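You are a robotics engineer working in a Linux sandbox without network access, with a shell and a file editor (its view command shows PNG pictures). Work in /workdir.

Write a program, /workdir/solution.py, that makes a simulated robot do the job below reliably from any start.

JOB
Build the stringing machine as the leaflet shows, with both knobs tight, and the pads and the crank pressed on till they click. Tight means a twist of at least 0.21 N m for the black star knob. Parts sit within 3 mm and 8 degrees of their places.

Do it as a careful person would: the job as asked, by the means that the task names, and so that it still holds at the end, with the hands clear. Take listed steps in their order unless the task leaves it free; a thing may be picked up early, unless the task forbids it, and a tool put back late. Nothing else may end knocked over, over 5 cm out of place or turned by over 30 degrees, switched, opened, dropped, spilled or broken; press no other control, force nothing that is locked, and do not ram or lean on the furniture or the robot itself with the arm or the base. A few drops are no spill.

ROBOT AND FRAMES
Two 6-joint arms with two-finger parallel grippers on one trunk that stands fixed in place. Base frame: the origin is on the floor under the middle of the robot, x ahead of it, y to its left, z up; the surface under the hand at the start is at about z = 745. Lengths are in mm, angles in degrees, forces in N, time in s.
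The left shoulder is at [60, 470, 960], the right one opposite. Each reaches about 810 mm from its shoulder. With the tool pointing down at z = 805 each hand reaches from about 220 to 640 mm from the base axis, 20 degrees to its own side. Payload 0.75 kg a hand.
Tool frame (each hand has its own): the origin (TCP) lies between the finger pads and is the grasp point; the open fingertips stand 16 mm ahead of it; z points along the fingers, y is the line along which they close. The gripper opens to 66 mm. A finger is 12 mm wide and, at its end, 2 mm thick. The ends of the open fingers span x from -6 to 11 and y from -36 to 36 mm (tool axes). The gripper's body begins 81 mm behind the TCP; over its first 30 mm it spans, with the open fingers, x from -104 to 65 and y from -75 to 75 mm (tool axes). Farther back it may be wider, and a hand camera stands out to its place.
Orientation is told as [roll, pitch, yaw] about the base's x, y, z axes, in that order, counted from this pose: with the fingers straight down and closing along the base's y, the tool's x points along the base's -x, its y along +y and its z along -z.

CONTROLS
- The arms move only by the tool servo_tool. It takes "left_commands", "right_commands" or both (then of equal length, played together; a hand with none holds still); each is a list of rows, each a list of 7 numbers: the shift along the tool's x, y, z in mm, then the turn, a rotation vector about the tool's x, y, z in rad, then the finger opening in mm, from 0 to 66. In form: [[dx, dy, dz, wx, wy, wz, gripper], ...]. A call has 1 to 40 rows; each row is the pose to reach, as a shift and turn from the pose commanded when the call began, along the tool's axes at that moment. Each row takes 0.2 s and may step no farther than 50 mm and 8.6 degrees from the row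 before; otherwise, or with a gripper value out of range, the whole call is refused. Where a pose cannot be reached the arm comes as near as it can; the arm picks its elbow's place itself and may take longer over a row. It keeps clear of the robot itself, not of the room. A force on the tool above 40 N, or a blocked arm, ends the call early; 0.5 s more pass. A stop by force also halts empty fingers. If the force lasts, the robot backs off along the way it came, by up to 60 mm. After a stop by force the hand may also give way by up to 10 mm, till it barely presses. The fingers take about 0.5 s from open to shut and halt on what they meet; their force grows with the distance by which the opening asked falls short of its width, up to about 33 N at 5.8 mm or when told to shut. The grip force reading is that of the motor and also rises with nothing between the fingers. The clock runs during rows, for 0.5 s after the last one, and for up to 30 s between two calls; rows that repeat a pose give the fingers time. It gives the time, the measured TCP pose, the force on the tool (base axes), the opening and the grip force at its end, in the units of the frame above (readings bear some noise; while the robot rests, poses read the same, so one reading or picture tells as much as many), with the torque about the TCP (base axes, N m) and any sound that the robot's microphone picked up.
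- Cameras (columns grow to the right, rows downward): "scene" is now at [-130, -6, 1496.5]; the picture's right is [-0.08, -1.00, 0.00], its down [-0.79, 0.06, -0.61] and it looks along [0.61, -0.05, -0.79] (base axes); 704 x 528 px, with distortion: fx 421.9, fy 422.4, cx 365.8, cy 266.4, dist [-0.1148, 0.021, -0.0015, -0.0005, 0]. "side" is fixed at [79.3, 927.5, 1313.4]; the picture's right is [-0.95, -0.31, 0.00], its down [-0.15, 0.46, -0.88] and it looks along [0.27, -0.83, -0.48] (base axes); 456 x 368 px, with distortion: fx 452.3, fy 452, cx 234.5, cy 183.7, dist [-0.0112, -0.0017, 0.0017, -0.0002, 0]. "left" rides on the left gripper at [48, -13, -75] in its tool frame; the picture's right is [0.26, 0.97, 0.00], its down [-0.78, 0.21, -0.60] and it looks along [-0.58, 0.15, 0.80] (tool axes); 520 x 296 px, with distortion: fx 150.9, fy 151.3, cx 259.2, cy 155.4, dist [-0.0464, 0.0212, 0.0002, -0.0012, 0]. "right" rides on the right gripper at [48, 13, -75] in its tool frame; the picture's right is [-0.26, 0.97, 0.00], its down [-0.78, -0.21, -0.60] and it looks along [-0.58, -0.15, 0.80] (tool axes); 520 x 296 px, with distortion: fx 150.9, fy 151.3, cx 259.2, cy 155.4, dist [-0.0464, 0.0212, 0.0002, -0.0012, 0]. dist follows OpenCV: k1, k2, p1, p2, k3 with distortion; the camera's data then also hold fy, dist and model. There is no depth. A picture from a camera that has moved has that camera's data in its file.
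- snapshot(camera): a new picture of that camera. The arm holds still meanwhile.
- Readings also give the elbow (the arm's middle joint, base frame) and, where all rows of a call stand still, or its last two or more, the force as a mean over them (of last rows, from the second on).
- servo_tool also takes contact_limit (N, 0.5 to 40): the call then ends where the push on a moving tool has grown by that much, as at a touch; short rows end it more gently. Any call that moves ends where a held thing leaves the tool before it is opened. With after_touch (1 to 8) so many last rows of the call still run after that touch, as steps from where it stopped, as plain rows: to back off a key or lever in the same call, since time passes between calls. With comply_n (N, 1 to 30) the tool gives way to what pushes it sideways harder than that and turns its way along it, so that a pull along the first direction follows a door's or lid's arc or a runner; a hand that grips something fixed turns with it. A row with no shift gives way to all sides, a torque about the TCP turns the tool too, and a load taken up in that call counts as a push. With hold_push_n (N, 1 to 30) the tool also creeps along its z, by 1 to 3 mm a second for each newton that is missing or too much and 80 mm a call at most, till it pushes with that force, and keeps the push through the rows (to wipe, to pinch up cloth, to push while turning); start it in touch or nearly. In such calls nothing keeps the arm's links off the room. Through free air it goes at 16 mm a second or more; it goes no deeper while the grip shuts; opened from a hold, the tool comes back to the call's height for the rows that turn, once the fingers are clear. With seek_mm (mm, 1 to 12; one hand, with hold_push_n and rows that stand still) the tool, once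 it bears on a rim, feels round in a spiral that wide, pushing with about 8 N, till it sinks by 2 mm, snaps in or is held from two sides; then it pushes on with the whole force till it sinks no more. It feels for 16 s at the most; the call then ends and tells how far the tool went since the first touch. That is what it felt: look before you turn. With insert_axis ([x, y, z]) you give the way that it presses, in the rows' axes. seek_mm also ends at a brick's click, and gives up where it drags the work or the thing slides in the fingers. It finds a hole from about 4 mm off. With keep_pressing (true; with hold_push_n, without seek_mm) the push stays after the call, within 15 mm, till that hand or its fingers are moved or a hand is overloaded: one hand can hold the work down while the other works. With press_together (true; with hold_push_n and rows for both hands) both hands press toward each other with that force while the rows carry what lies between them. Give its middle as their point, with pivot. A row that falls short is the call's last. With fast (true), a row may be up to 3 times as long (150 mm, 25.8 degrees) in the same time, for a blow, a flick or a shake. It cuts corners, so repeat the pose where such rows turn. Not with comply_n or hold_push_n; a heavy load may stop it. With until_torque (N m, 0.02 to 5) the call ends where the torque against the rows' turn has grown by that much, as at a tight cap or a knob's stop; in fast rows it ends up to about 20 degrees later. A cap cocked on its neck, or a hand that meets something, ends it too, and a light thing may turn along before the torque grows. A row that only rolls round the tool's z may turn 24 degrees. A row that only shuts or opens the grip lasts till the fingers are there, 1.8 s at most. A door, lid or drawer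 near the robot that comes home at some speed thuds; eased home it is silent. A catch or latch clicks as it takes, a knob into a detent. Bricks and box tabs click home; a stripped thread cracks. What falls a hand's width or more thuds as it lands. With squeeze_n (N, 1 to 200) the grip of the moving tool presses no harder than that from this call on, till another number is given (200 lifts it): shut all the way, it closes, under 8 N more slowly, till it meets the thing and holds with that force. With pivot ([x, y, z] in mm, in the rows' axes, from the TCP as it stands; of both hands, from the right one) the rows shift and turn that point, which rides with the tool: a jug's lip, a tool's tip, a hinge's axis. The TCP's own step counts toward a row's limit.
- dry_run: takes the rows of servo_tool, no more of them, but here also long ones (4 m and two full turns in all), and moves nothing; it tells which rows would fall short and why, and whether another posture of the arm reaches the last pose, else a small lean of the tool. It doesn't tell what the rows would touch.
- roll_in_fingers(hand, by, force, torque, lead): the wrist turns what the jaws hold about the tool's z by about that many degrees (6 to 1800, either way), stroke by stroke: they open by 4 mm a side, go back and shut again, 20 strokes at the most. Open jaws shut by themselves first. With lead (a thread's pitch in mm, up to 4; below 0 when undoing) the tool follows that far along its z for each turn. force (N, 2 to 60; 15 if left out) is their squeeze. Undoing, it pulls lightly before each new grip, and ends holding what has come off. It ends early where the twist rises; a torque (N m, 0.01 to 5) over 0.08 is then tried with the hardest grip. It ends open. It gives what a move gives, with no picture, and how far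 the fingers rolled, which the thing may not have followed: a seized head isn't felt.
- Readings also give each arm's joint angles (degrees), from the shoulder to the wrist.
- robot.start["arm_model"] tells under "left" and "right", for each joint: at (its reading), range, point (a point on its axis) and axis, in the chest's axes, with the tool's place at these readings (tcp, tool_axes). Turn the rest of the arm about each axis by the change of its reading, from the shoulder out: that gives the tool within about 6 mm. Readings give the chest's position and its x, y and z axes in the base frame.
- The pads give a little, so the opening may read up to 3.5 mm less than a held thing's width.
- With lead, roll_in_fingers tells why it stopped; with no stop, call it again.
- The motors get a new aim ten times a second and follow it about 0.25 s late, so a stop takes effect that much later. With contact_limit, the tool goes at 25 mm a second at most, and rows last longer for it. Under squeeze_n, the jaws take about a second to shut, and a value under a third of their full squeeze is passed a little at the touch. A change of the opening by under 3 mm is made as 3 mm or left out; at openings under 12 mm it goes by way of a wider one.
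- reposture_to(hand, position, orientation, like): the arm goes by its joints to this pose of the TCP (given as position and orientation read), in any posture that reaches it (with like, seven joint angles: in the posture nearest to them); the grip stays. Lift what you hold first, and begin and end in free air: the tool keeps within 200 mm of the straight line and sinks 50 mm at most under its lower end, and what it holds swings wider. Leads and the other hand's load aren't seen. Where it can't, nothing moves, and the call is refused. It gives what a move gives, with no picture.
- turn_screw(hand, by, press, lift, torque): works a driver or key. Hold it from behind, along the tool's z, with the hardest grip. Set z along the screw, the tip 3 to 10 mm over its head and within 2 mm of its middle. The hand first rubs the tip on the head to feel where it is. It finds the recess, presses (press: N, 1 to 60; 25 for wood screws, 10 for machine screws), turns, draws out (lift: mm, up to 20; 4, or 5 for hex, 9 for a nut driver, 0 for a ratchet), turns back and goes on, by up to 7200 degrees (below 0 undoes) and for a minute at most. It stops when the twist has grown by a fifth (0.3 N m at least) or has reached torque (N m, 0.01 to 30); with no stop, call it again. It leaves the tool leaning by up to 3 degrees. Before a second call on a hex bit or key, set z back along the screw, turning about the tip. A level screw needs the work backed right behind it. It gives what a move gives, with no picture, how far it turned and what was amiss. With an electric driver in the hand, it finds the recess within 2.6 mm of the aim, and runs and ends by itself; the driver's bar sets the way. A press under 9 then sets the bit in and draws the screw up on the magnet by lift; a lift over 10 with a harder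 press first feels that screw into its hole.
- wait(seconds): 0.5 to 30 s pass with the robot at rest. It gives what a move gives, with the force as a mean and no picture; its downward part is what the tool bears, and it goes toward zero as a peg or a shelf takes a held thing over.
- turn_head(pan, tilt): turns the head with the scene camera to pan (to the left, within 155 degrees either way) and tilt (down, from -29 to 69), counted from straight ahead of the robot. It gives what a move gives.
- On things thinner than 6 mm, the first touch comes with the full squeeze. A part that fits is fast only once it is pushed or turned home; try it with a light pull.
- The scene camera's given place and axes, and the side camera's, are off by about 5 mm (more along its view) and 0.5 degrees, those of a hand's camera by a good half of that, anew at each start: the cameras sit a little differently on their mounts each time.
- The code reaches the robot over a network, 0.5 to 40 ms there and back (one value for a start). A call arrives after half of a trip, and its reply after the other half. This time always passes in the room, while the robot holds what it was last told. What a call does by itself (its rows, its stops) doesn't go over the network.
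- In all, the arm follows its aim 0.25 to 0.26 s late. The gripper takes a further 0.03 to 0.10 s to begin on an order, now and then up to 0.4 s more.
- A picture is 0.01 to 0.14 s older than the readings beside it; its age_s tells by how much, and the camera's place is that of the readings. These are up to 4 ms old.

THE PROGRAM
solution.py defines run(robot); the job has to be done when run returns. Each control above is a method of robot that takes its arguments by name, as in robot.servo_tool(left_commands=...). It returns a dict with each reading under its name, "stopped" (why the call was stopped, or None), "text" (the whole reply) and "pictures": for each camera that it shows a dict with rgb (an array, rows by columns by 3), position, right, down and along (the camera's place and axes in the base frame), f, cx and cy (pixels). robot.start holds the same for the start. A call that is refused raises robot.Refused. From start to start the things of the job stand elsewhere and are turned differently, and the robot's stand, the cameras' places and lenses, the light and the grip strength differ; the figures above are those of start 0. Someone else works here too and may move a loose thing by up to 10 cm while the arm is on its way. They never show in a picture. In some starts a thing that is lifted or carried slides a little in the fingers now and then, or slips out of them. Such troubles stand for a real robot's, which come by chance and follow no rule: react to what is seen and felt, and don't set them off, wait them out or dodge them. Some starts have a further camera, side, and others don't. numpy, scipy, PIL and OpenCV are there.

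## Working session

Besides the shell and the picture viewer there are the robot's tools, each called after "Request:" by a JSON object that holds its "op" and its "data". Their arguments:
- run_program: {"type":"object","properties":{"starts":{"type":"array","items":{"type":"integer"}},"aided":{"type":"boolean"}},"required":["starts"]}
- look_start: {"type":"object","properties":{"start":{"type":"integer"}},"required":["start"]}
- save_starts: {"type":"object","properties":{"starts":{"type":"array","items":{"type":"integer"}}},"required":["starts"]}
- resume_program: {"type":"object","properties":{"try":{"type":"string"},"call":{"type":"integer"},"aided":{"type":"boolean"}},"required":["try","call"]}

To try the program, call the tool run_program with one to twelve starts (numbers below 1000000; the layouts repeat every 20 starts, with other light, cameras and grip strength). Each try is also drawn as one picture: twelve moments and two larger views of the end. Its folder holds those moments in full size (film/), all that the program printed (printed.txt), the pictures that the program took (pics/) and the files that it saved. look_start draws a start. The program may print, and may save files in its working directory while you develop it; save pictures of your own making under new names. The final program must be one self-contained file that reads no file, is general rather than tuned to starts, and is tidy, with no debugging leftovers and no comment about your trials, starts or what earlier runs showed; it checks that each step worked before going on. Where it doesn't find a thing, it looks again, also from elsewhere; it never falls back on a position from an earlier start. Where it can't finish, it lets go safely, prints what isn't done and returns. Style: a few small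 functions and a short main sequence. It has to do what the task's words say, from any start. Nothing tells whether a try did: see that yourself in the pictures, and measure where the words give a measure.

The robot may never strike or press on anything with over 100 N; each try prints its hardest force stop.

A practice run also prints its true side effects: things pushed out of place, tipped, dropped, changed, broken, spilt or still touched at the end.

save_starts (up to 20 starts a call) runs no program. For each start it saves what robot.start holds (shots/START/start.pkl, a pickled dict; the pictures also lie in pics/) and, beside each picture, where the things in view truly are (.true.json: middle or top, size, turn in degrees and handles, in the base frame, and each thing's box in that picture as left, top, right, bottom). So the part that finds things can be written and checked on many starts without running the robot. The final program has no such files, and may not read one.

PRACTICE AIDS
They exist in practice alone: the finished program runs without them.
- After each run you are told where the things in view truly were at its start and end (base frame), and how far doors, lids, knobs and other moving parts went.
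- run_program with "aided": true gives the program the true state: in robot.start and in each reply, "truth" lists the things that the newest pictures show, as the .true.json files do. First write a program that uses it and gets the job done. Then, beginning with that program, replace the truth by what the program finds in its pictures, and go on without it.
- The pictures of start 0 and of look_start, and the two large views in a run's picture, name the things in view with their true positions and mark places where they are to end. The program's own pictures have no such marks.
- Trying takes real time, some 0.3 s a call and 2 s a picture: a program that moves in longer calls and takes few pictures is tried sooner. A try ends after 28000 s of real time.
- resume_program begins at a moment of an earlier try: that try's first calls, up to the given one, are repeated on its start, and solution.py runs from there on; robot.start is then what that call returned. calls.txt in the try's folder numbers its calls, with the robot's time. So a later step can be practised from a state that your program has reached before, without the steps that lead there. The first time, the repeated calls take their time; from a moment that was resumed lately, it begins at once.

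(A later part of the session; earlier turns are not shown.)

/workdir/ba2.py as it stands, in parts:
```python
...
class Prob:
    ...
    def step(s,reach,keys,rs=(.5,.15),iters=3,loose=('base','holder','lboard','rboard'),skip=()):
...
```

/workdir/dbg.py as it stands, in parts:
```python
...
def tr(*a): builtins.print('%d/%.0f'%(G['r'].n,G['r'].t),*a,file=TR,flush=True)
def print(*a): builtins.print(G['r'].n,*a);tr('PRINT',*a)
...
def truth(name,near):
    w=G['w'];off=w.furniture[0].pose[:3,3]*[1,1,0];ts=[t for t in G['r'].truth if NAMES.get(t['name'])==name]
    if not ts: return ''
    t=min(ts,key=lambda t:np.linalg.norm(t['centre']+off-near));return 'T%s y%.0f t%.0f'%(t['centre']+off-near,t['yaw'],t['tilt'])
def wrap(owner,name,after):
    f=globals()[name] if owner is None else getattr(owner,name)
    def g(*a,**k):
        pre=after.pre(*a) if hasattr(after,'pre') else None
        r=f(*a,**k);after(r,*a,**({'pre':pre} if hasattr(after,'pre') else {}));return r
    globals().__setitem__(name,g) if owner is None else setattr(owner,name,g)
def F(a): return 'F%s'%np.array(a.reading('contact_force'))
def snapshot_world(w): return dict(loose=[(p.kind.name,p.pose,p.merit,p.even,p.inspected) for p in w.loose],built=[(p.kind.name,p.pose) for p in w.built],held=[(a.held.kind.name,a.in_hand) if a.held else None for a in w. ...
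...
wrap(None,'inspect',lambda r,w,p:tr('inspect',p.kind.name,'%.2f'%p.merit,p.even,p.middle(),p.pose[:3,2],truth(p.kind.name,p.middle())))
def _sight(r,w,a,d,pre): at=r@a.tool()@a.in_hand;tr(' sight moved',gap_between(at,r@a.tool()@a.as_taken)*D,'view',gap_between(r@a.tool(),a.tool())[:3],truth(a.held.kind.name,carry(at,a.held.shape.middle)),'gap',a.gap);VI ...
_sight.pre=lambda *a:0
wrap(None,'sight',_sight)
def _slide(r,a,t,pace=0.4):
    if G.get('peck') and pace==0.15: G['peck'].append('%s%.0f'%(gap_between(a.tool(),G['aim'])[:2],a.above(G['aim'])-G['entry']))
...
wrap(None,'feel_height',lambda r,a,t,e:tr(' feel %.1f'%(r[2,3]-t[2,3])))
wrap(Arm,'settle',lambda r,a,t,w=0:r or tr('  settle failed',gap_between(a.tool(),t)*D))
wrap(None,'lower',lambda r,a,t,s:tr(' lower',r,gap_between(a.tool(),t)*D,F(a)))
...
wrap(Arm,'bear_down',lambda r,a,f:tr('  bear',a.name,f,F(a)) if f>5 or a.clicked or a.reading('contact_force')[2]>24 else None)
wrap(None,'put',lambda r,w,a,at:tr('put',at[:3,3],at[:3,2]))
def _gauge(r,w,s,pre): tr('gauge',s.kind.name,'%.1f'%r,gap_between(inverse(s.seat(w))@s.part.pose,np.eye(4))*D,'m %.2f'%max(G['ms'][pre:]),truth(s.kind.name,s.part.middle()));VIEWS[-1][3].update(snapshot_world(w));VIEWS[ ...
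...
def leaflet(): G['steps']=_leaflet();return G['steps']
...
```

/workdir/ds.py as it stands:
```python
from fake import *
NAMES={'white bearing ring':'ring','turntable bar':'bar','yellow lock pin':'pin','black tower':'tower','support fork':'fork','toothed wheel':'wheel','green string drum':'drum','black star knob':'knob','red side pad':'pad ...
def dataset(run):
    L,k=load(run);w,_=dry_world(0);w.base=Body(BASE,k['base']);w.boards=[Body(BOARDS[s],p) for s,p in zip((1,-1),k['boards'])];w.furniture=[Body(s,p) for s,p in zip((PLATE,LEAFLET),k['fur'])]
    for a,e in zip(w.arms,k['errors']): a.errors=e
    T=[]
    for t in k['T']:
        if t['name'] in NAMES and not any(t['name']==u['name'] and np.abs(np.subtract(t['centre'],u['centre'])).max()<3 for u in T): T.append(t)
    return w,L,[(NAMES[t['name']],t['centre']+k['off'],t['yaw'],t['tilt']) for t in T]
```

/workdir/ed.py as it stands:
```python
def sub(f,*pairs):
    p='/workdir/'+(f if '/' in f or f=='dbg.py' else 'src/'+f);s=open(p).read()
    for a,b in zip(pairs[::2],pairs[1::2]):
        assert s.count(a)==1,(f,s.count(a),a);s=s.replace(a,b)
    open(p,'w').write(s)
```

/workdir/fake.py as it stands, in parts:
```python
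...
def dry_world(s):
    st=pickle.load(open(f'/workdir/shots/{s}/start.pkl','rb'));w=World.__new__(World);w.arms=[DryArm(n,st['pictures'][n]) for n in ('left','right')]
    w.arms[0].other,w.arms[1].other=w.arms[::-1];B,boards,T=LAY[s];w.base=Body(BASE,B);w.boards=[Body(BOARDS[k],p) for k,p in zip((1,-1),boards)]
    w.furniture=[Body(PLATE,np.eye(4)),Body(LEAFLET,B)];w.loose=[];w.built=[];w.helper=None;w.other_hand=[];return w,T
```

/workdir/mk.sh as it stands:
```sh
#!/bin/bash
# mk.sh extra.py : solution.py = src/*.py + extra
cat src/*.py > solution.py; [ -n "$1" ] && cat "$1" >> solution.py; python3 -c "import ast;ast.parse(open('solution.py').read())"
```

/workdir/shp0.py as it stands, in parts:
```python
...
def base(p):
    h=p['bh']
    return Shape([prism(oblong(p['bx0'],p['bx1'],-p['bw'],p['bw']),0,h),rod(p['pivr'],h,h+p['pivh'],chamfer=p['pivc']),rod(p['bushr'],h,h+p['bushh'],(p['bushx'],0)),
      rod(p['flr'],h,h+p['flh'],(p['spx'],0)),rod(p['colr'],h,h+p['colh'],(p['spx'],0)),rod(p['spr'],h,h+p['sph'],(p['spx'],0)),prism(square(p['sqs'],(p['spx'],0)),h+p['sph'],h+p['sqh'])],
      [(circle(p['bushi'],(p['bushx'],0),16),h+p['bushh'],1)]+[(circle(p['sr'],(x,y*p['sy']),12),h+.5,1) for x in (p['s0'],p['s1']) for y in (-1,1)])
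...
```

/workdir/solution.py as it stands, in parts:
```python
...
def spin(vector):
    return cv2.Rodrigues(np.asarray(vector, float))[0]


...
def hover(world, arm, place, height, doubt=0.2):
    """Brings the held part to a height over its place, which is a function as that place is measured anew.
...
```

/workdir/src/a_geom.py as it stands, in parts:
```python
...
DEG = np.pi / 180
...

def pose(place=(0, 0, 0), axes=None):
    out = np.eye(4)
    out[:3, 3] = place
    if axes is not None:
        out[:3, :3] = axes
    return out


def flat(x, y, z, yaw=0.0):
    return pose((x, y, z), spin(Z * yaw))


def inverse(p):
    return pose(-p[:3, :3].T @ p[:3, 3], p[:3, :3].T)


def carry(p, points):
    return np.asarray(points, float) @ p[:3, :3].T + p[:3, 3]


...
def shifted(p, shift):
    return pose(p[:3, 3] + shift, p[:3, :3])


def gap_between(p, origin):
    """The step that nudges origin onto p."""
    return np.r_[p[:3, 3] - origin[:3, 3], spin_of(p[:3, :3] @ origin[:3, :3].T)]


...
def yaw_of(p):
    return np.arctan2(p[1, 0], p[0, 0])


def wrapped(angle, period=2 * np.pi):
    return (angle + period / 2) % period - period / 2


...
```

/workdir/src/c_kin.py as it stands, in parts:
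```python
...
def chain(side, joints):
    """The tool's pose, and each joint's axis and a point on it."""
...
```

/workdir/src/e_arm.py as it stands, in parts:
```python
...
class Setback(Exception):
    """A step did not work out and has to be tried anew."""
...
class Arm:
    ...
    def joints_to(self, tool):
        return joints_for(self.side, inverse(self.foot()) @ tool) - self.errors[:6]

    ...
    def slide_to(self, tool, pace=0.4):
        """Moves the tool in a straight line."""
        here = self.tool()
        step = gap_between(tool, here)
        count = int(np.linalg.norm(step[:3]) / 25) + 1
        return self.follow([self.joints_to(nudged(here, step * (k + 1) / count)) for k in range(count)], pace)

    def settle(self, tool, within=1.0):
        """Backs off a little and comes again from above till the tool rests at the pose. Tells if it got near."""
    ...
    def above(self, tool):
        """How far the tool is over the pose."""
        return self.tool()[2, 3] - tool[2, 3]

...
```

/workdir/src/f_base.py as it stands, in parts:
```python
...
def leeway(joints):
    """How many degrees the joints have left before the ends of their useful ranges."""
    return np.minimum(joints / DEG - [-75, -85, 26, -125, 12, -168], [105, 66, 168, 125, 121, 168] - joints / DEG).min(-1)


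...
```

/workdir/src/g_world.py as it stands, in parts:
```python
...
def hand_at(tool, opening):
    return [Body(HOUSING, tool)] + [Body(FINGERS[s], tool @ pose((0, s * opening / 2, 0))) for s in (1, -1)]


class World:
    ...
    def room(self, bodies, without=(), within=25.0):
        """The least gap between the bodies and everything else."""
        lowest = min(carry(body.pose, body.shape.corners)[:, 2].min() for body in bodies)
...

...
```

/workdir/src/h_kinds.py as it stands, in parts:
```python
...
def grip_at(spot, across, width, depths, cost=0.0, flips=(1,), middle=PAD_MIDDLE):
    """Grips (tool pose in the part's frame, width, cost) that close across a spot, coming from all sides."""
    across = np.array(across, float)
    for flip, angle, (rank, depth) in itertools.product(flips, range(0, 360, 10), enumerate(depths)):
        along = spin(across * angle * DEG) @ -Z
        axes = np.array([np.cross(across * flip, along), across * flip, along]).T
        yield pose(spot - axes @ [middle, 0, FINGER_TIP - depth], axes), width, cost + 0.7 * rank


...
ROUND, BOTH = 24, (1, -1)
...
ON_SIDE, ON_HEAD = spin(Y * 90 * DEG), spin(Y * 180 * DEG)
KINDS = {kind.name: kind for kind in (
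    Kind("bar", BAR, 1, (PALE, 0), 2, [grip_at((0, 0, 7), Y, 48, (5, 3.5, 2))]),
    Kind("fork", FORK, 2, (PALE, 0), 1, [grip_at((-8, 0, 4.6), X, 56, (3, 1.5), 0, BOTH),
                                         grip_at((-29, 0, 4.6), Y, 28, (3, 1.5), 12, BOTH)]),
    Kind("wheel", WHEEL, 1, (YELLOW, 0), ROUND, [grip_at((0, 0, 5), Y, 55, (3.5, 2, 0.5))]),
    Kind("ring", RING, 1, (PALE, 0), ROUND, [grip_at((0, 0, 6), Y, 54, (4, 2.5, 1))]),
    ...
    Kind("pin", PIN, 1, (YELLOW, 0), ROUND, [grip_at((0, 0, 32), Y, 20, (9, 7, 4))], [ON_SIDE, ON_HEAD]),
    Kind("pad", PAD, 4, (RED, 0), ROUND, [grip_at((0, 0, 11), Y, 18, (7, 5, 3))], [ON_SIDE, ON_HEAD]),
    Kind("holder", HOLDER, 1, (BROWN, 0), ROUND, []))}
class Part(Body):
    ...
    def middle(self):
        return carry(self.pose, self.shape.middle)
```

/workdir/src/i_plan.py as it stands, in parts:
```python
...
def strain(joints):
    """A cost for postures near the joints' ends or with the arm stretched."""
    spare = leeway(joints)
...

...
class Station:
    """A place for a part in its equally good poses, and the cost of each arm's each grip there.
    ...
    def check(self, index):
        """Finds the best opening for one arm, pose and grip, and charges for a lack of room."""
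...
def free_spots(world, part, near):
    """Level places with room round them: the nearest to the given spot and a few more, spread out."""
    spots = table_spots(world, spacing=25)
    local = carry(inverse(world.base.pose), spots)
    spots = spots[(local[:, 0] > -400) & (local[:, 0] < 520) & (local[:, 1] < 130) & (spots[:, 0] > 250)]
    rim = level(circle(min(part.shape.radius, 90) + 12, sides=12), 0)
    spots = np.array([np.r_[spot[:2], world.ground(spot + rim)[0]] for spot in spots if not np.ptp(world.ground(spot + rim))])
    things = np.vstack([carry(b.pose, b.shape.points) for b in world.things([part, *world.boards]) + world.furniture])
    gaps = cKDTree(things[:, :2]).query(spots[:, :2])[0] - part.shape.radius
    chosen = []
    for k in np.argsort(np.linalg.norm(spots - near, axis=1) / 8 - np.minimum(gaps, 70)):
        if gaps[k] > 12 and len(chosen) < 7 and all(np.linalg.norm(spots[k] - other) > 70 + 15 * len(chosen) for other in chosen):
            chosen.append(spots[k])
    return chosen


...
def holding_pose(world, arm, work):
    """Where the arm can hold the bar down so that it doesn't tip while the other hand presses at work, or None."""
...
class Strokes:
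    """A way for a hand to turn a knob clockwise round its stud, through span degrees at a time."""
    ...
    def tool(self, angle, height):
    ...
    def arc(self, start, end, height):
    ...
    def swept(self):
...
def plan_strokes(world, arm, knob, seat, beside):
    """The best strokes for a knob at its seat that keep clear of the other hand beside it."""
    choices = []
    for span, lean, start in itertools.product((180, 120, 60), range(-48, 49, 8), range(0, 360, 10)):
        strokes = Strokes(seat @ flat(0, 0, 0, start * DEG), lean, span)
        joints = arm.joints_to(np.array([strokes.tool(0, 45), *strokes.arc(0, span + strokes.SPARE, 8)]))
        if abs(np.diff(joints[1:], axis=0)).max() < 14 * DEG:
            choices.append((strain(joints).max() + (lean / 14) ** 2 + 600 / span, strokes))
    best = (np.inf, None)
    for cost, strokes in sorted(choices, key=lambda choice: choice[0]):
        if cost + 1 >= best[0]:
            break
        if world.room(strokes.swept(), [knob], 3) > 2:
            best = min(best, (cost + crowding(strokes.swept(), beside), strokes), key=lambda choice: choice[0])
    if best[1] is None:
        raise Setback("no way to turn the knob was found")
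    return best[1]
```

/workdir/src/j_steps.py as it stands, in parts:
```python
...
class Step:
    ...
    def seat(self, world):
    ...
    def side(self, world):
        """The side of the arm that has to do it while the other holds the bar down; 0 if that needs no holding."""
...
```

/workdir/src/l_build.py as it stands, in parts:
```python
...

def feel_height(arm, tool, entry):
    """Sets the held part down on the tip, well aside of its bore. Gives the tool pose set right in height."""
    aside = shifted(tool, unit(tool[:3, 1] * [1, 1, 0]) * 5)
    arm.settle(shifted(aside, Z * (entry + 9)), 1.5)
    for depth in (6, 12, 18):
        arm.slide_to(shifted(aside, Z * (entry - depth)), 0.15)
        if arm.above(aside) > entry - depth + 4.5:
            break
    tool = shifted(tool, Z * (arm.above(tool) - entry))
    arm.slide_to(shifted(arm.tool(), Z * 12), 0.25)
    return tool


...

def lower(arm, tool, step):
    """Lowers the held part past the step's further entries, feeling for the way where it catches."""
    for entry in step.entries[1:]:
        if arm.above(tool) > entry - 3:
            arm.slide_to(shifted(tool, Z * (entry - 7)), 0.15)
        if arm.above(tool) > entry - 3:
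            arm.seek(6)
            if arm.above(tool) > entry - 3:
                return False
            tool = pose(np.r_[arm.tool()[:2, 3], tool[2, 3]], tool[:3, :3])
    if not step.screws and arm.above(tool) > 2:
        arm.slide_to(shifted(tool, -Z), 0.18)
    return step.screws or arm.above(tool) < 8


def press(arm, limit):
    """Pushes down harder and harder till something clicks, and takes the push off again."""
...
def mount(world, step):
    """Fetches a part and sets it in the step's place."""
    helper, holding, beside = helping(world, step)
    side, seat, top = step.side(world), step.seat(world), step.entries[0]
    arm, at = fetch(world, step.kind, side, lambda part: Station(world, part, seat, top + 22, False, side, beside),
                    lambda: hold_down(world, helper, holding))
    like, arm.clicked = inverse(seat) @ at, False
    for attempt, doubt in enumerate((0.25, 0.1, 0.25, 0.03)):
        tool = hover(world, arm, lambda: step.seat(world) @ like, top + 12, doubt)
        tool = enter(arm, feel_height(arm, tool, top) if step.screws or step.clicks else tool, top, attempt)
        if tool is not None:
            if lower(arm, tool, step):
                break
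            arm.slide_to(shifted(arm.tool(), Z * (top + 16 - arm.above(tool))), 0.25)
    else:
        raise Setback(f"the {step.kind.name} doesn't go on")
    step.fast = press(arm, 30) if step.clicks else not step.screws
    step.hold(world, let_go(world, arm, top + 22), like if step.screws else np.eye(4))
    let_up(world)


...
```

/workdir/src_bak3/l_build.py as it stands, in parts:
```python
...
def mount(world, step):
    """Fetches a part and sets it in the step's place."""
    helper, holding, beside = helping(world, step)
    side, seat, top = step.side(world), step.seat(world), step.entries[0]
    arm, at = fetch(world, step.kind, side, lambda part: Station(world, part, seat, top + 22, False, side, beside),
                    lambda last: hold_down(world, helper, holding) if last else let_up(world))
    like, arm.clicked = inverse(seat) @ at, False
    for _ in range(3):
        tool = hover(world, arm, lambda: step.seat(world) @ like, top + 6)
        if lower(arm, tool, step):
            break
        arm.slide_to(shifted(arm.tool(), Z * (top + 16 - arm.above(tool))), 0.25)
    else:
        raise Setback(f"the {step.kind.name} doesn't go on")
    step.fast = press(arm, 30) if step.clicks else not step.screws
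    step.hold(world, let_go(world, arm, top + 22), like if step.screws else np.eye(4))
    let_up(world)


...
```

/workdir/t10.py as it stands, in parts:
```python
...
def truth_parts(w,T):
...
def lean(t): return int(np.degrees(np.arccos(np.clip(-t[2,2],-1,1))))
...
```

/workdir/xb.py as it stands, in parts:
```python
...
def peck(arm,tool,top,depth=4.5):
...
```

View /workdir/v/rv.png

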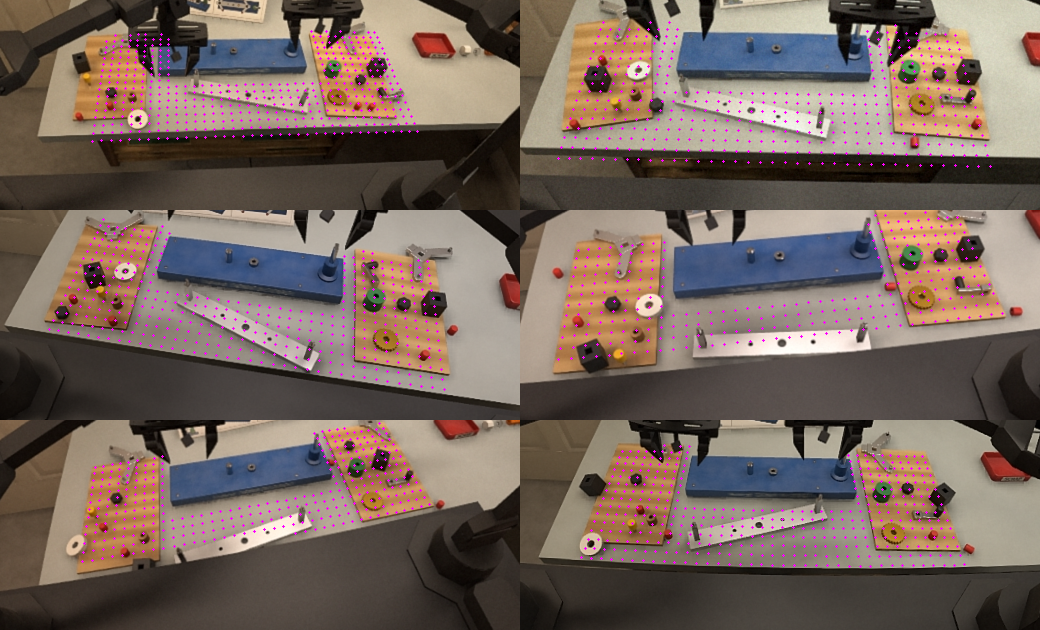

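```bash
cd /workdir; cat > /tmp/l7.py <<'EOF'
import sys;sys.path.insert(0,'/workdir')
from t10 import *
np.set_printoptions(precision=1,suppress=True,linewidth=200)
for sh in ((0,0,0),(-35,28,0)):
    w,T=dry_world(4);w.loose=truth_parts(w,T);w.base.pose=shifted(w.base.pose,np.array(sh))
    S=leaflet()
    for st in S[:5]:
        part=max((p for p in w.loose if p.kind is st.kind),key=lambda p:p.middle()[1]*st.side(w));w.loose.remove(part);part.pose=st.seat(w);st.part=part;w.built.append(part)
    st=S[5];part=max((p for p in w.loose if p.kind is st.kind),key=lambda p:p.middle()[1])
    hold=holding_pose(w,w.arms[1],st.seat(w)[:3,3]);beside=hand_at(hold,0)
    for nm,g in (('goal',Station(w,part,st.seat(w),45,False,1,beside)),('src',Station(w,part,part.pose,60,True,1))):
        for i in zip(*np.where(np.isfinite(g.costs))):
            c=g.costs[i];g.check(tuple(map(int,i)));print(sh,nm,int(i[2]),g.grips.widths[i[2]],lean(g.tools[i[1:]]),'%.0f %.0f'%(c,g.costs[i]),end=' | ') if nm=='goal' or np.isfinite(g.costs[i]) and lean(g.tools[i[1:]])>25 else 0
        print()
    print(part.pose[:3,3],yaw_of(part.pose)/DEG)
g=KINDS['fork'].grips;print([(int(wd),lean(p)*int(np.sign(p[1,2] if wd>50 else p[0,2]))) for p,wd in zip(g.poses,g.widths)])
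EOF
python3 /tmp/l7.py | sed 's/(0, 0, 0) //g; s/(-35, 28, 0) //g' | cut -c1-900
```

```text
goal 8 56 39 10 10 | goal 9 56 39 10 10 | goal 10 56 49 8 8 | goal 11 56 49 8 8 | goal 48 56 39 11 11 | goal 49 56 39 11 11 | goal 98 28 69 16 16 | goal 99 28 69 16 16 | goal 100 28 59 13 13 | goal 101 28 59 13 13 | goal 102 28 49 12 12 | goal 103 28 49 11 11 | goal 138 28 69 16 16 | goal 139 28 69 16 16 | goal 140 28 59 13 13 | goal 141 28 59 13 13 | goal 142 28 49 11 11 | 

[664.7 194.7 754. ] 178.0
goal 6 56 29 4 4 | goal 7 56 29 4 4 | goal 8 56 39 4 4 | goal 9 56 39 4 4 | goal 10 56 49 6 6 | goal 11 56 49 6 6 | goal 46 56 29 3 3 | goal 47 56 29 3 3 | goal 48 56 39 4 4 | goal 49 56 39 4 4 | goal 98 28 69 12 12 | goal 99 28 69 12 12 | goal 100 28 59 8 8 | goal 101 28 59 8 8 | goal 102 28 49 6 6 | goal 103 28 49 6 6 | goal 104 28 39 4 4 | goal 105 28 39 4 4 | goal 106 28 29 4 4 | goal 107 28 29 4 4 | goal 138 28 69 11 11 | goal 139 28 69 11 11 | goal 140 28 59 8 8 | goal 141 28 59 8 8 | goal 142 28 49 6 6 | goal 143 28 39 4 4 | 

[664.7 194.7 754. ] 178.0
[(56, 0), (56, 0), (56, 10), (56, 10), (56, 19), (56, 19), (56, 29), (56, 29), (56, 40), (56, 40), (56, 50), (56, 50), (56, 140), (56, 140), (56, 150), (56, 150), (56, 160), (56, 160), (56, 169), (56, 169), (56, 180), (56, 180), (56, -169), (56, -169), (56, -160), (56, -160), (56, -150), (56, -150), (56, -140), (56, -140), (56, -130), (56, -130), (56, -40), (56, -40), (56, -30), (56, -30), (56, -19), (56, -19), (56, -10), (56, -10), (56, 0), (56, 0), (56, 10), (56, 10), (56, 19), (56, 19), (56, 29), (56, 29), (56, 40), (56, 40), (56, 130), (56, 130), (56, 140), (56, 140), (56, 150), (56, 150), (56, 160), (56, 160), (56, 169), (56, 169), (56, 180), (56, 180), (56, -169), (56, -169), (56, -160), (56, -160), (56, -150), (56, -150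), (56, -140), (56, -140), (56, -50), (56, -50), (56, -40), (56, -40), (56, -30), (56, -30), (56, -19), (56, -19), (56, -10), (56, -10), (28, 0), (28, 0), (28, -10)
```

```bash
cd /workdir; cat > /tmp/e4.py <<'EOF'
import sys,re;sys.path.insert(0,'/workdir')
from ed import sub
sub('h_kinds.py','''grip_at((-29, 0, 4.6), Y, 28, (3, 1.5), 12, BOTH)]),''','''grip_at((-29, 0, 4.6), Y, 28, (3, 1.5), 12, BOTH),
                                         *(grip_at((18, 38 * k, 4.6), (0.8, -0.6 * k, 0), 21.5, (3,), 40, BOTH) for k in BOTH)]),''')
sub('i_plan.py','''    spots = spots[(local[:, 0] > -400) & (local[:, 0] < 520) & (local[:, 1] < 130) & (spots[:, 0] > 250)]
''','''    spots = spots[(abs(local[:, :2] - [60, -35]) < [460, 165]).all(1) & (spots[:, 0] > 250)]
''')
EOF
python3 /tmp/e4.py; ./mk.sh; cat > /tmp/l8.py <<'EOF'
import sys;sys.path.insert(0,'/workdir')
from t10 import *
np.set_printoptions(precision=1,suppress=True,linewidth=200)
w,T=dry_world(4);w.loose=truth_parts(w,T);S=leaflet()
for st in S[:8]:
    part=max((p for p in w.loose if p.kind is st.kind),key=lambda p:p.middle()[1]*st.side(w));w.loose.remove(part);part.pose=st.seat(w);st.part=part;w.built.append(part)
arm=w.arms[0];seat=st.seat(w);beside=hand_at(holding_pose(w,w.arms[1],seat[:3,3]),0)
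for ln in (40,48,56,64,-40,-48,-56,-64):
  o=[]
  for start in range(0,360,10):
    k=Strokes(seat@flat(0,0,0,start*DEG),ln,60);J=arm.joints_to(np.array([k.tool(0,45),*k.arc(0,78,8)]))
    if leeway(J).min()>-3: o.append((start,int(leeway(J).min()),int(abs(np.diff(J[1:],axis=0)).max()/DEG),round(float(w.room(k.swept(),[part],5)),1)))
  print(ln,o)
w,T=dry_world(7);w.loose=truth_parts(w,T)
for p in w.loose:
    if p.middle()[1]<-100: print(p.kind.name,p.middle(),p.pose[:3,2])
EOF
python3 /tmp/l8.py; python3 t10.py 4
```

```text
40 []
48 []
56 []
64 []
-40 []
-48 [(80, -1, 18, 5.0), (90, 8, 18, 5.0)]
-56 []
-64 []
tower [ 325.  -392.   776.5] [0. 0. 1.]
fork [ 588. -346.  765.] [0. 0. 1.]
wheel [ 337.  -264.   759.1] [0. 0. 1.]
drum [ 432. -263.  771.] [0. 0. 1.]
knob [ 458. -426.  765.] [0. 0. 1.]
pad [ 253.  -330.   753.9] [ 1.  -0.1  0. ]
pad [ 249.  -307.   753.9] [-1.  -0.1  0. ]
crank [ 392.  -342.   764.8] [-0.3  1.   0. ]
4 8s  rin10 bar12 pin30(L50>40,R40>49) tow18 tow1NOH for42(L20>19,L40>39) for15NOH kno8[NOSTROKE] kno1NOH[180,0] pad0NOH pad5NOH pad48(L50>39,L30>59) pad7 whe0 dru0 cra26(R39>50,R0>0)
```

```bash
cd /workdir; cat > /tmp/e5.py <<'EOF'
import sys,re;sys.path.insert(0,'/workdir')
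from ed import sub
sub('h_kinds.py','''        along = spin(across * angle * DEG) @ -Z
''','''        along = spin(across * angle * DEG) @ (X if across[2] else -Z)
''','''[grip_at((0, 0, 11), Y, 18, (7, 5, 3))], [ON_SIDE, ON_HEAD]),''','''[grip_at((0, 0, 11), Y, 18, (7, 5, 3)), grip_at((0, 0, 10), Z, 20, (6,), 30)],
         [ON_SIDE, ON_HEAD]),''')
sub('i_plan.py','''        if abs(np.diff(joints[1:], axis=0)).max() < 14 * DEG:
            choices.append((strain(joints).max() + (lean / 14) ** 2 + 600 / span, strokes))
''','''        haste = abs(np.diff(joints[1:], axis=0)).max() / DEG
        if haste < 20:
            choices.append((strain(joints).max() + (lean / 14) ** 2 + 600 / span + 3 * max(haste - 14, 0), strokes))
''')
EOF
python3 /tmp/e5.py; ./mk.sh; python3 t10.py 4 & python3 t10.py 7 3; wait; ./mk.sh dbg.py; python3 -m pyflakes solution.py 2>/dev/null | head
```

```text
4 10s  rin10 bar12 pin30(L50>40,R40>49) tow18 tow1NOH for42(L20>19,L40>39) for15NOH kno8[60,48] kno1NOH[180,0] pad0NOH pad5NOH pad48(L50>39,L30>59) pad7 whe0 dru0 cra26(R39>50,R0>0)
7 11s  rin2 bar2 pin3 tow0h37 tow2 for0 for2 kno1[180,0] kno1[120,7] pad41(R0>0,R39>49) pad19(R10>10,R39>50) pad1 pad1 whe0 dru0 cra25(R39>50,R0>0)
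3 10s  rin1 bar1 pin3 tow0h57 tow7 for1h57 for17 kno0h36[180,0] kno5[60,32] pad3 pad16 pad1 pad1 whe2 dru1 cra31(R39>50,R10>9)
```

```bash
cd /workdir; sed -i "s/^RESUME=.*/RESUME=('028_start41',317)/" dbg.py; ./mk.sh dbg.py; ls runs | tail -3
```

```text
033_start45
033_start46
034_start45
```

Request:
{"op": "resume_program", "data": {"try": "028_start41", "call": 317, "aided": true}}

```text
start 41: the program ran to its end; ended at 2924 s after 756 calls; force stops 0; side effects: none; picture: runs/035_start41/film.png
truly, at the start (base frame, mm): white bearing ring middle [271.0, 392.0, 758.0], turned -53.0 degrees; turntable bar middle [339.0, 0.0, 786.0], turned 106.0 degrees; yellow lock pin middle [313.0, 297.0, 775.0], turned 96.0 degrees; black tower middle [435.0, 438.0, 773.0], turned 83.0 degrees; support fork middle [638.0, 312.0, 763.0], turned -84.0 degrees; black tower middle [421.0, -476.0, 776.0], turned -59.0 degrees; support fork middle [597.0, -343.0, 765.0], turned -100.0 degrees; toothed wheel middle [320.0, -325.0, 759.0], turned 44.0 degrees; green string drum middle [435.0, -320.0, 771.0], turned 89.0 degrees; black star knob middle [464.0, 329.0, 765.0], turned 161.0 degrees; red side pad middle [370.0, 296.0, 764.0], turned -42.0 degrees; red side pad middle [309.0, 215.0, 755.0], turned 140.0 degrees; black star knob middle [451.0, -393.0, 765.0], turned 89.0 degrees; red side pad middle [278.0, -507.0, 754.0], turned -39.0 degrees; red side pad middle [311.0, -422.0, 764.0], turned -17.0 degrees; winding crank middle [370.0, -424.0, 774.0], turned -91.0 degrees
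truly, at the end (base frame, mm): white bearing ring middle [486.0, 26.0, 785.0], turned 58.0 degrees; turntable bar middle [487.0, 26.0, 832.0], turned 90.0 degrees; yellow lock pin middle [485.0, -35.0, 804.0], turned -75.0 degrees; black tower middle [488.0, 176.0, 827.0], turned 0.0 degrees; support fork middle [488.0, 167.0, 861.0], turned -90.0 degrees; black tower middle [485.0, -124.0, 827.0], turned 179.0 degrees; support fork middle [485.0, -115.0, 861.0], turned 89.0 degrees; toothed wheel middle [486.0, -211.0, 829.0], turned 47.0 degrees; green string drum middle [486.0, -211.0, 851.0], turned 103.0 degrees; black star knob middle [487.0, 176.0, 871.0], turned 129.0 degrees; red side pad middle [558.0, 134.0, 870.0], turned -5.0 degrees; red side pad middle [418.0, 135.0, 870.0], turned 13.0 degrees; black star knob middle [486.0, -124.0, 871.0], turned -60.0 degrees; red side pad middle [416.0, -81.0, 870.0], turned -134.0 degrees; red side pad middle [556.0, -83.0, 870.0], turned 109.0 degrees; winding crank middle [486.0, -236.0, 889.0], turned -90.0 degrees
981 trying again: the crank is no longer where it was
1073 the stringing machine is built
calls 1073 robot 2924 s real 1601 s MB 174
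```

```bash
cd /workdir; cut -c1-150 runs/035_start41/trace.txt | grep -v "^[0-9/]* *> *$" | grep -v "bear\|lower\|until\|stop [0-9]" | head -90
```

```text
317/0 ===== knob
323/906 gauge fork 1.0 [-0.2 -0.6  0.  -0.  -0.  -2.1] m 0.57 T[ 0.9 -2.6  0.3] y-91 t0
335/926 straightened
339/936 gauge fork 2.4 [ 0.1 -0.6  0.   0.  -0.   0.7] m 0.60 T[ 1.5 -2.   0.2] y-88 t0
353/980 take knob left True merit 0.63 lean 0 open 46 gap 26.9 [457.7 333.5 765. ]
355/986  sight moved [-0.2  0.2 -0.6 -0.1 -0.1 -0.1] view [ 0.  -0.6 -0.9] T[ 2.2 -3.8  1.5] y151 t1 gap 26.9
359/993  feel -1.5
369/1009  enter 0 True lean 0 [ 0.3 -1.3]-0 [ 1.6 -1.5]-1 [3.  0.8]-3 [3.9 1.8]-4
379/1036 gauge knob 7.0 [-0.   0.   7.   0.  -0.   1.9] m 0.60 T[ 1.1 -2.7  1.1] y151 t0
379/1036 strokes 180 0
460/1323  tighten True h 0.0 M 0.63 gap 26.5 angle 54
472/1350 gauge knob 0.0 [-0.4 -0.2 -0.   0.  -0.  36.9] m 0.67 T[ 1.7 -2.3  1.1] y127 t0
472/1350 ===== knob
477/1371 gauge fork 2.2 [ 1.2 -0.1  0.   0.  -0.  -0.8] m 0.66 T[-0.8 -3.5  0.2] y88 t0
491/1411 take knob right True merit 0.57 lean 0 open 46 gap 26.9 [ 447.8 -390.3  765. ]
494/1426  sight moved [ 0.5  0.4  0.2 -7.   0.2 -0.1] view [-0.2 -1.   0.3] T[ 0.4 -2.3  0.2] y-33 t0 gap 26.9
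498/1435  feel -0.6
501/1440  enter 0 True lean 7 [ 1.8 -0.2]-0 [ 2.7 -1.7]-5
510/1463 gauge knob 7.4 [-0.1  0.   7.4  0.  -0.  -2.6] m 0.56 T[ 0.4 -3.2  0.6] y-32 t0
510/1463 strokes 120 7
618/1781  tighten True h 0.0 M 0.64 gap 26.9 angle 40
629/1810 gauge knob -0.1 [-0.1 -0.3 -0.  -0.   0.  31.7] m 0.63 T[-0.7 -2.   1.1] y-60 t0
629/1810 ===== pad
633/1820 gauge fork 0.4 [ 0.4  0.4  0.   0.  -0.  -0.1] m 0.68 T[ 0.5 -3.2  0.3] y89 t0
640/1843 inspect pad 0.68 True [ 274.9 -504.9  753.9] [-0.6 -0.8 -0. ] T[-1.4 -1.2  0.1] y-39 t90
646/1860 take pad right True merit 0.67 lean 9 open 36 gap 16.8 [ 274.8 -504.8  753.9]
648/1863  sight moved [-0.4 -0.1 -0.5  0.1 -0.1  0. ] view [-0.4 -0.4  0. ] T[-0.5 -1.6  1.1] y-30 t90 gap 16.8
653/1874 put [ 317.7 -448.7  762.9] [-0.5 -0.9  0. ]
660/1897 inspect pad 0.72 True [ 314.7 -457.8  762.9] [-0.5 -0.9 -0. ] T[-1.3 -1.4  0.1] y-30 t90
675/1946 take pad right True merit 0.72 lean 40 open 36 gap 16.8 [ 315.  -457.8  762.9]
678/1962  sight moved [-0.  -0.2 -0.2 -0.  -0.   0. ] view [ 0.7 -0.  -1.1] T[ 0.5 -3.9  2. ] y-134 t2 gap 16.8
684/1972  feel -13.3
714/2025  enter 0 False lean 49 [1.2 3.9]8 [2.9 2.5]10 [0.1 3.4]11 [0.5 4.1]10 [-0.4  1.3]10 [-0.2  2.6]10
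716/2026  sight moved [ 0.1 -2.1  0.  -6.9 -0.   0.1] view [ 0.1 -0.8 -0.7] T[ 0.7 -2.5  2.2] y-134 t2 gap 16.8
722/2040  feel -6.7
736/2065  enter 1 True lean 56 [-1.3  0.4]2 [-0.9  1.3]3 [-2.5  1.6]-4
739/2070    > heard: snap
740/2072  press True F[5.3 2.3 2.1]
750/2101 gauge pad 1.3 [ 0.3  0.6  0.  -0.   0.  -0.1] m 0.68 T[-0.1 -2.7  1.1] y-136 t0
750/2101 ===== pad
754/2112 gauge fork 0.2 [ 0.2  0.4  0.  -0.  -0.  -0.4] m 0.67 T[-0.9 -3.5  0.2] y88 t0
769/2165 take pad right True merit 0.71 lean 19 open 36 gap 16.8 [ 308.7 -419.2  764. ]
773/2184  sight moved [ 0.1  0.5  1.2  0.  -0.1  0. ] view [ 0.1 -0.8  0.6] T[ 0.9 -1.9 -1.4] y110 t1 gap 16.8
779/2194  feel 0.7
782/2200  enter 0 True lean 20 [2.8 0.2]-1 [2.8 0.3]-8
787/2208    > heard: snap
788/2209  press True F[-13.9 -11.1   1.7]
798/2238 gauge pad 0.4 [ 0.  -0.8  0.   0.  -0.   0.3] m 0.69 T[-0.  -3.6  1. ] y110 t0
798/2238 ===== pad
804/2261 gauge fork 0.7 [-0.5 -0.2  0.  -0.  -0.   0. ] m 0.57 T[ 1.5 -2.3  0.3] y-90 t0
822/2317 take pad left True merit 0.67 lean 20 open 36 gap 16.8 [364.8 300.1 764. ]
825/2329  sight moved [ 0.2 -0.  -0.3 -0.2 -0.1  0. ] view [-0.3 -0.4 -0.3] T[ 1.3 -3.5  0.3] y-5 t0 gap 16.8
829/2335  feel 0.4
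841/2355  enter 0 True lean 19 [ 0.2 -0.1]-2 [ 1.4 -0.5]-3 [ 2.8 -0.9]-2 [ 2.1 -0.6]-10
846/2364    > heard: snap
847/2365  press True F[ 9.1 -4.2  7.3]
857/2393 gauge pad -1.0 [-0.5  0.2 -0.   0.  -0.   0. ] m 0.61 T[ 0.5 -2.8  1.1] y-4 t0
857/2393 ===== pad
861/2400 gauge fork -0.7 [-0.5  0.1 -0.  -0.   0.  -0. ] m 0.53 T[ 2.1 -2.9  0.3] y-89 t0
876/2453 take pad left True merit 0.62 lean 9 open 36 gap 16.8 [303.2 217.8 755. ]
879/2464  sight moved [ 0.2 -0.2  0.6  0.1  0.1 -0. ] view [-0.7 -0.2 -0.7] T[ 3.9 -3.2  0. ] y15 t0 gap 16.8
883/2470  feel 0.1
904/2505  enter 0 True lean 10 [-1.2 -1.7]-1 [-0.7 -1.9]-2 [ 1.3 -0.5]-1 [ 1.7 -0.8]-3 [-0.7 -0.7]-6
912/2519    > heard: snap
913/2520  press True F[ 2.8 -1.8  8.1]
923/2549 gauge pad 0.7 [ 0.2  0.1  0.   0.  -0.   0.2] m 0.56 T[ 1.6 -2.7  1.1] y14 t0
923/2549 ===== wheel
931/2575 take wheel right True merit 0.63 lean 0 open 66 gap 53.8 [ 316.  -321.9  759.1]
933/2583  sight moved [-0.3  0.5 -0.8 -0.  -0.1 -0. ] view [-0.3 -0.9 -0.8] T[ 0.7 -2.   0.4] y47 t0 gap 53.8
942/2597  enter 0 True lean 0 [-1.1 -0.2]-6
950/2613 gauge wheel -0.4 [-0.3  0.4 -0.   0.   0.  -0.1] m 0.67 T[-0.8 -2.2 -0.8] y47 t0
950/2613 ===== drum
957/2630 take drum right True merit 0.78 lean 0 open 62 gap 41.7 [ 431.1 -316.6  771. ]
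959/2635  sight moved [-1.2 -0.1  0.6  0.2 -0.2  0. ] view [ 0.2 -0.8 -0.9] T[ 0.7 -1.7  0.4] y103 t0 gap 41.7
964/2644  enter 0 True lean 0 [1.4 0.4]-1 [ 0.1 -0.4]-10
973/2663 gauge drum -0.6 [-0.1  0.1 -0.   0.   0.   0.1] m 0.59 T[-0.5 -2.  -0.9] y103 t0
973/2663 ===== crank
975/2670 take crank right False merit 0.00 lean 0 open 40 gap 39.8 [ 366.3 -420.6  774. ]
981/2689 PRINT trying again: the crank is no longer where it was
991/2703 found 5 views [('crank', 449, -405, 774, 0.66)] missing []
998/2719 take crank right True merit 0.58 lean 0 open 40 gap 21.4 [ 449.6 -405.4  774. ]
1001/2730  sight moved [-0.3  0.2  0.3 -0.3 -0.  -0.6] view [-0.4 -0.7 -0.1] T[ 1.  -1.5 -0.4] y-91 t1 gap 21.4
1005/2736  feel 0.6
1015/2752  enter 0 True lean 0 [-1.5 -0.8]-5
1023/2766    > heard: snap
1024/2767  press True F[-4.3 -4.1  0.7]
1030/2777 gauge crank 0.7 [-0.2 -0.1  0.  -0.   0.  -0.6] m 0.71 T[-0.1 -2.7  0.3] y-90 t0
1038/2806 gauge bar 1.8 [-0.5  0.5  0.   0.   0.   0.7] m 0.72 T[ 1.  -1.9  0.3] y91 t0
1058/2854 straightened
1064/2880 gauge bar 2.3 [-0.5  0.4  0.   0.   0.  -0.3] m 0.73 T[ 1.  -1.9  0.3] y90 t0
```

```bash
cd /workdir; cat > tp.py <<'EOF'
# tp.py RUN lo hi : tool path per call, relative to the first (aim and measured), forces
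from rv import *
np.set_printoptions(precision=1,suppress=True,linewidth=200)
k=pickle.load(open('runs/%s/views.pkl'%sys.argv[1],'rb'));lo,hi=map(int,sys.argv[2:4]);o=None
for n,side,act,adrift,load,aim,j,F,_ in k['calls']:
    if lo<=n<=hi and act:
        e=k['errors'][side<0][:6];t=chain(side,j+e)[0];a=chain(side,aim+e)[0]
        if o is None: o=t
        print(n,side,gap_between(t,o)*[1,1,1,57.3,57.3,57.3],'aim-pos',(a-t)[:3,3],'dj',(aim-j)/DEG,'F',F[:3])
EOF
python3 tp.py 035_start41 679 690; echo; python3 tp.py 035_start41 774 782
```

```text
679 -1 [0. 0. 0. 0. 0. 0.] aim-pos [-1.4  3.9  4.9] dj [ 0.4 -0.4 -0.2  0.3 -0.1  0.6] F [1.3 0.4 4.3]
680 -1 [-3.7 -0.1 -3.   0.2 -0.1 -0.1] aim-pos [-2.6  4.   4.8] dj [ 0.6 -0.5 -0.1 -0.  -0.1  0.5] F [2.5 0.1 4.2]
681 -1 [ -4.8   0.6 -14.3   0.2  -0.   -0.1] aim-pos [-1.5  3.3  0.9] dj [ 0.4  0.  -0.1  0.4 -0.2 -0.4] F [-4.  -3.5  6.1]
682 -1 [ -2.4   1.5 -20.6   0.5  -0.2  -0.6] aim-pos [-3.9  2.5  1.2] dj [ 0.5 -0.2  0.1 -0.3  0.2 -0. ] F [4.3 2.4 4.5]
683 -1 [ -2.9   2.1 -25.    0.5  -0.2  -0.4] aim-pos [-3.4  1.9 -0.4] dj [ 0.4 -0.1  0.2  0.   0.  -0.2] F [-0.8 -0.9  6.6]
684 -1 [ -3.3   2.5 -17.2   0.2  -0.    0. ] aim-pos [ 2.6  5.9 22.7] dj [ 0.3 -2.  -0.7  0.3  0.1  0.2] F [ 0.6  0.2 -6.8]
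685 -1 [  4.2  -1.5 -14.    0.4  -0.1  -0.6] aim-pos [-5.5  5.4  1.5] dj [ 0.9 -0.2  0.   0.  -0.1  0.1] F [ 0.5 -1.5  5.6]
686 -1 [  2.7  -0.7 -14.1   0.4   0.2  -0.7] aim-pos [-7.1  5.8 -0.5] dj [ 1.1 -0.1  0.1 -0.2 -0.3 -0.1] F [ 2.5 -1.5  6.9]
687 -1 [  1.1  -0.1 -14.3   0.1   0.   -0.2] aim-pos [-7.   5.7 -1.9] dj [ 1.1  0.   0.3  0.3 -0.5 -0.2] F [ 2.5 -3.2  8. ]
688 -1 [ -0.6  -0.4 -14.8   0.4   0.3  -0.3] aim-pos [-5.9  6.1 -2.4] dj [ 1.1  0.2 -0.1 -0.4 -0.6  0.4] F [ 1.8 -2.2  9.4]
689 -1 [  0.3   0.9 -14.9   0.3   0.3  -1. ] aim-pos [-6.7  5.1 -3. ] dj [ 1.   0.3 -0.1 -0.6  0.  -0.1] F [ 5.8 -0.6  9.3]
690 -1 [ -0.2   0.8 -14.7   0.1  -0.1  -0.2] aim-pos [-6.4  5.  -3.9] dj [ 0.9  0.4  0.  -0.2 -0.2  0.1] F [ 1.8 -3.8  9.5]

774 -1 [0. 0. 0. 0. 0. 0.] aim-pos [ 0.2  3.3 12.1] dj [ 0.2 -0.7 -0.7  0.1  0.3 -0.1] F [4.8 4.2 3.3]
775 -1 [-4.9  1.2 -7.3 -0.5  0.2 -0.2] aim-pos [ 0.9  4.8 16.4] dj [ 0.2 -0.9 -1.1  0.4  0.5 -0.3] F [-0.7 -1.   0.5]
776 -1 [-1.7 -0.   6.3  0.4 -0.5 -0.3] aim-pos [0.  6.1 8. ] dj [ 0.4 -0.1 -1.2  0.2  0.2 -0.2] F [-0.3 -1.8  3.3]
777 -1 [-1.2  1.2 -1.5 -0.1 -0.2 -0.1] aim-pos [-0.7  5.3  9.8] dj [ 0.3 -0.6 -0.5  0.3 -0.1 -0.2] F [-1.3 -2.2  2.5]
778 -1 [ 1.1  2.5 -8.9  0.5 -0.9 -0.1] aim-pos [-2.7  4.2  2.2] dj [ 0.4 -0.1 -0.1  0.3  0.  -0.1] F [8.6 4.9 8.4]
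779 -1 [ 0.4  3.6  1.   0.4 -0.5  0.1] aim-pos [ 2.6  5.9 28. ] dj [ 0.3 -1.8 -1.2  0.   0.   0.4] F [11.   8.3 -2.1]
780 -1 [ 3.1 -1.3 -0.4  0.2 -0.3 -0.4] aim-pos [-0.7  5.1  8.5] dj [ 0.3 -0.3 -0.9  0.3  0.3 -0.5] F [1.6 1.3 4.2]
781 -1 [  5.3  -1.3 -10.3   0.3  -1.   -0.2] aim-pos [-2.7  5.4  3.3] dj [ 0.4 -0.  -0.5  0.4  0.3 -0.2] F [4.  0.7 7. ]
782 -1 [  5.2  -1.2 -17.2   0.3  -0.6  -0.3] aim-pos [-2.6  5.3  6.2] dj [ 0.5 -0.4 -0.4  0.3  0.2 -0.3] F [1.6 0.8 3.2]
```

```bash
cd /workdir; cat > /tmp/e6.py <<'EOF'
import sys,re;sys.path.insert(0,'/workdir')
from ed import sub
s=open('src/l_build.py').read()
a=s.index('def feel_height(');b=s.index('def lower(')
s=s[:a]+'''def peck(arm, tool, above, level, firmly):
    """From a height above the tool pose, lowers the held part onto or past a level. Gives the height reached, or None."""
    if not arm.settle(shifted(tool, Z * above), 0.7 if firmly else 1.5):
        return None
    arm.slide_to(shifted(tool, Z * (level - 7)), 0.15)
    if firmly and level - 3.5 <= arm.above(tool) < level + 0.5:
        arm.slide_to(shifted(tool, Z * (level - 11)), 0.15)
    return arm.above(tool)


def enter(world, arm, step, place):
    """Lowers the held part at its measured place, and then at spots round that, till it sinks past the first entry.

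    A part that sinks but a little is first set down well aside, to feel the height of the tip.
    Gives the tool pose that has the part in its place.
    """
    top, touches = step.entries[0], []
    offsets = [spin(Z * (ring * 60 + turn) * DEG) @ X * (1.3 + 0.4 * ring) * (turn > 0) for ring in range(4) for turn in (0, 120, 240, 360)]
    for count, offset in enumerate([None] * (top < 15) + offsets):
        tool = hover(world, arm, place, top + 12, 0.08 if count > 4 and count % 2 else 0.35)
        level = max(touches) - tool[2, 3] if touches else top - max((tool @ (arm.as_taken - arm.in_hand))[2, 3], 0)
        aim = shifted(tool, world.base.pose[:3, 0] * 6.5 if offset is None else offset)
        height = peck(arm, aim, max(level, top) + 8, level, offset is not None)
        if height is not None:
            if offset is not None and height < level - 3.5:
                return shifted(aim, Z * (level - top) * bool(touches))
            touches.append(arm.tool()[2, 3])
            arm.slide_to(shifted(arm.tool(), Z * (top + 22 - height)), 0.25)
    raise Setback(f"the {step.kind.name} doesn't go on")


'''+s[b:]
a=s.index('    for attempt, doubt in enumerate');b=s.index('    step.fast = press(arm, 30)')
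s=s[:a]+'''    for _ in range(3):
        tool = enter(world, arm, step, lambda: step.seat(world) @ like)
        if lower(arm, tool, step):
            break
        arm.slide_to(shifted(arm.tool(), Z * (top + 22 - arm.above(tool))), 0.25)
    else:
        raise Setback(f"the {step.kind.name} doesn't go down")
'''+s[b:]
open('src/l_build.py','w').write(s)
s=open('dbg.py').read()
a=s.index('def _slide(');b=s.index("wrap(Arm,'settle'")
s=s[:a]+'''def _peck(r,a,t,ab,lv,f): tr('  peck' if f else '  feel',G.pop('sight',''),'lean',lean(t),'set',G.pop('set',''),'end',gap_between(a.tool(),t)[:2],'lv %.0f'%lv,r if r is None else '%.1f'%(r-lv))
wrap(None,'peck',_peck)
wrap(Arm,'settle',lambda r,a,t,w=0:G.update(set=gap_between(a.tool(),t)[:2]))
'''+s[b:]
s=s.replace("tr(' sight moved',gap_between(at,r@a.tool()@a.as_taken)*D,'view',gap_between(r@a.tool(),a.tool())[:3],truth(a.held.kind.name,carry(at,a.held.shape.middle)),'gap',a.gap);","g=gap_between(at,r@a.tool()@a.as_taken)*D;G['sight']='moved %s/%.0f %s bar %.1f'%(g[:3],np.linalg.norm(g[3:]),truth(a.held.kind.name,carry(at,a.held.shape.middle)),yaw_of(inverse(w.base.pose)@w.built[1].pose)/DEG if 0 else barturn(w));")
s=s.replace("def F(a):","def barturn(w): b=G['steps'][1].part;return wrapped(yaw_of(inverse(w.base.pose)@b.pose),np.pi)/DEG if b else 0\ndef F(a):")
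s=s.replace("tr('put',at[:3,3],at[:3,2])","tr('put',G.pop('sight',''),at[:3,3],at[:3,2])")
open('dbg.py','w').write(s)
EOF
python3 /tmp/e6.py; sed -i "s/^RESUME=.*/RESUME=None/" dbg.py; ./mk.sh dbg.py; python3 -c "import solution"; sed -n '/^def peck/,/^def press/p' src/l_build.py | tail -22
```

```text
                return shifted(aim, Z * (level - top) * bool(touches))
            touches.append(arm.tool()[2, 3])
            arm.slide_to(shifted(arm.tool(), Z * (top + 22 - height)), 0.25)
    raise Setback(f"the {step.kind.name} doesn't go on")


def lower(arm, tool, step):
    """Lowers the held part past the step's further entries, feeling for the way where it catches."""
    for entry in step.entries[1:]:
        if arm.above(tool) > entry - 3:
            arm.slide_to(shifted(tool, Z * (entry - 7)), 0.15)
        if arm.above(tool) > entry - 3:
            arm.seek(6)
            if arm.above(tool) > entry - 3:
                return False
            tool = pose(np.r_[arm.tool()[:2, 3], tool[2, 3]], tool[:3, :3])
    if not step.screws and arm.above(tool) > 2:
        arm.slide_to(shifted(tool, -Z), 0.18)
    return step.screws or arm.above(tool) < 8


def press(arm, limit):
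```

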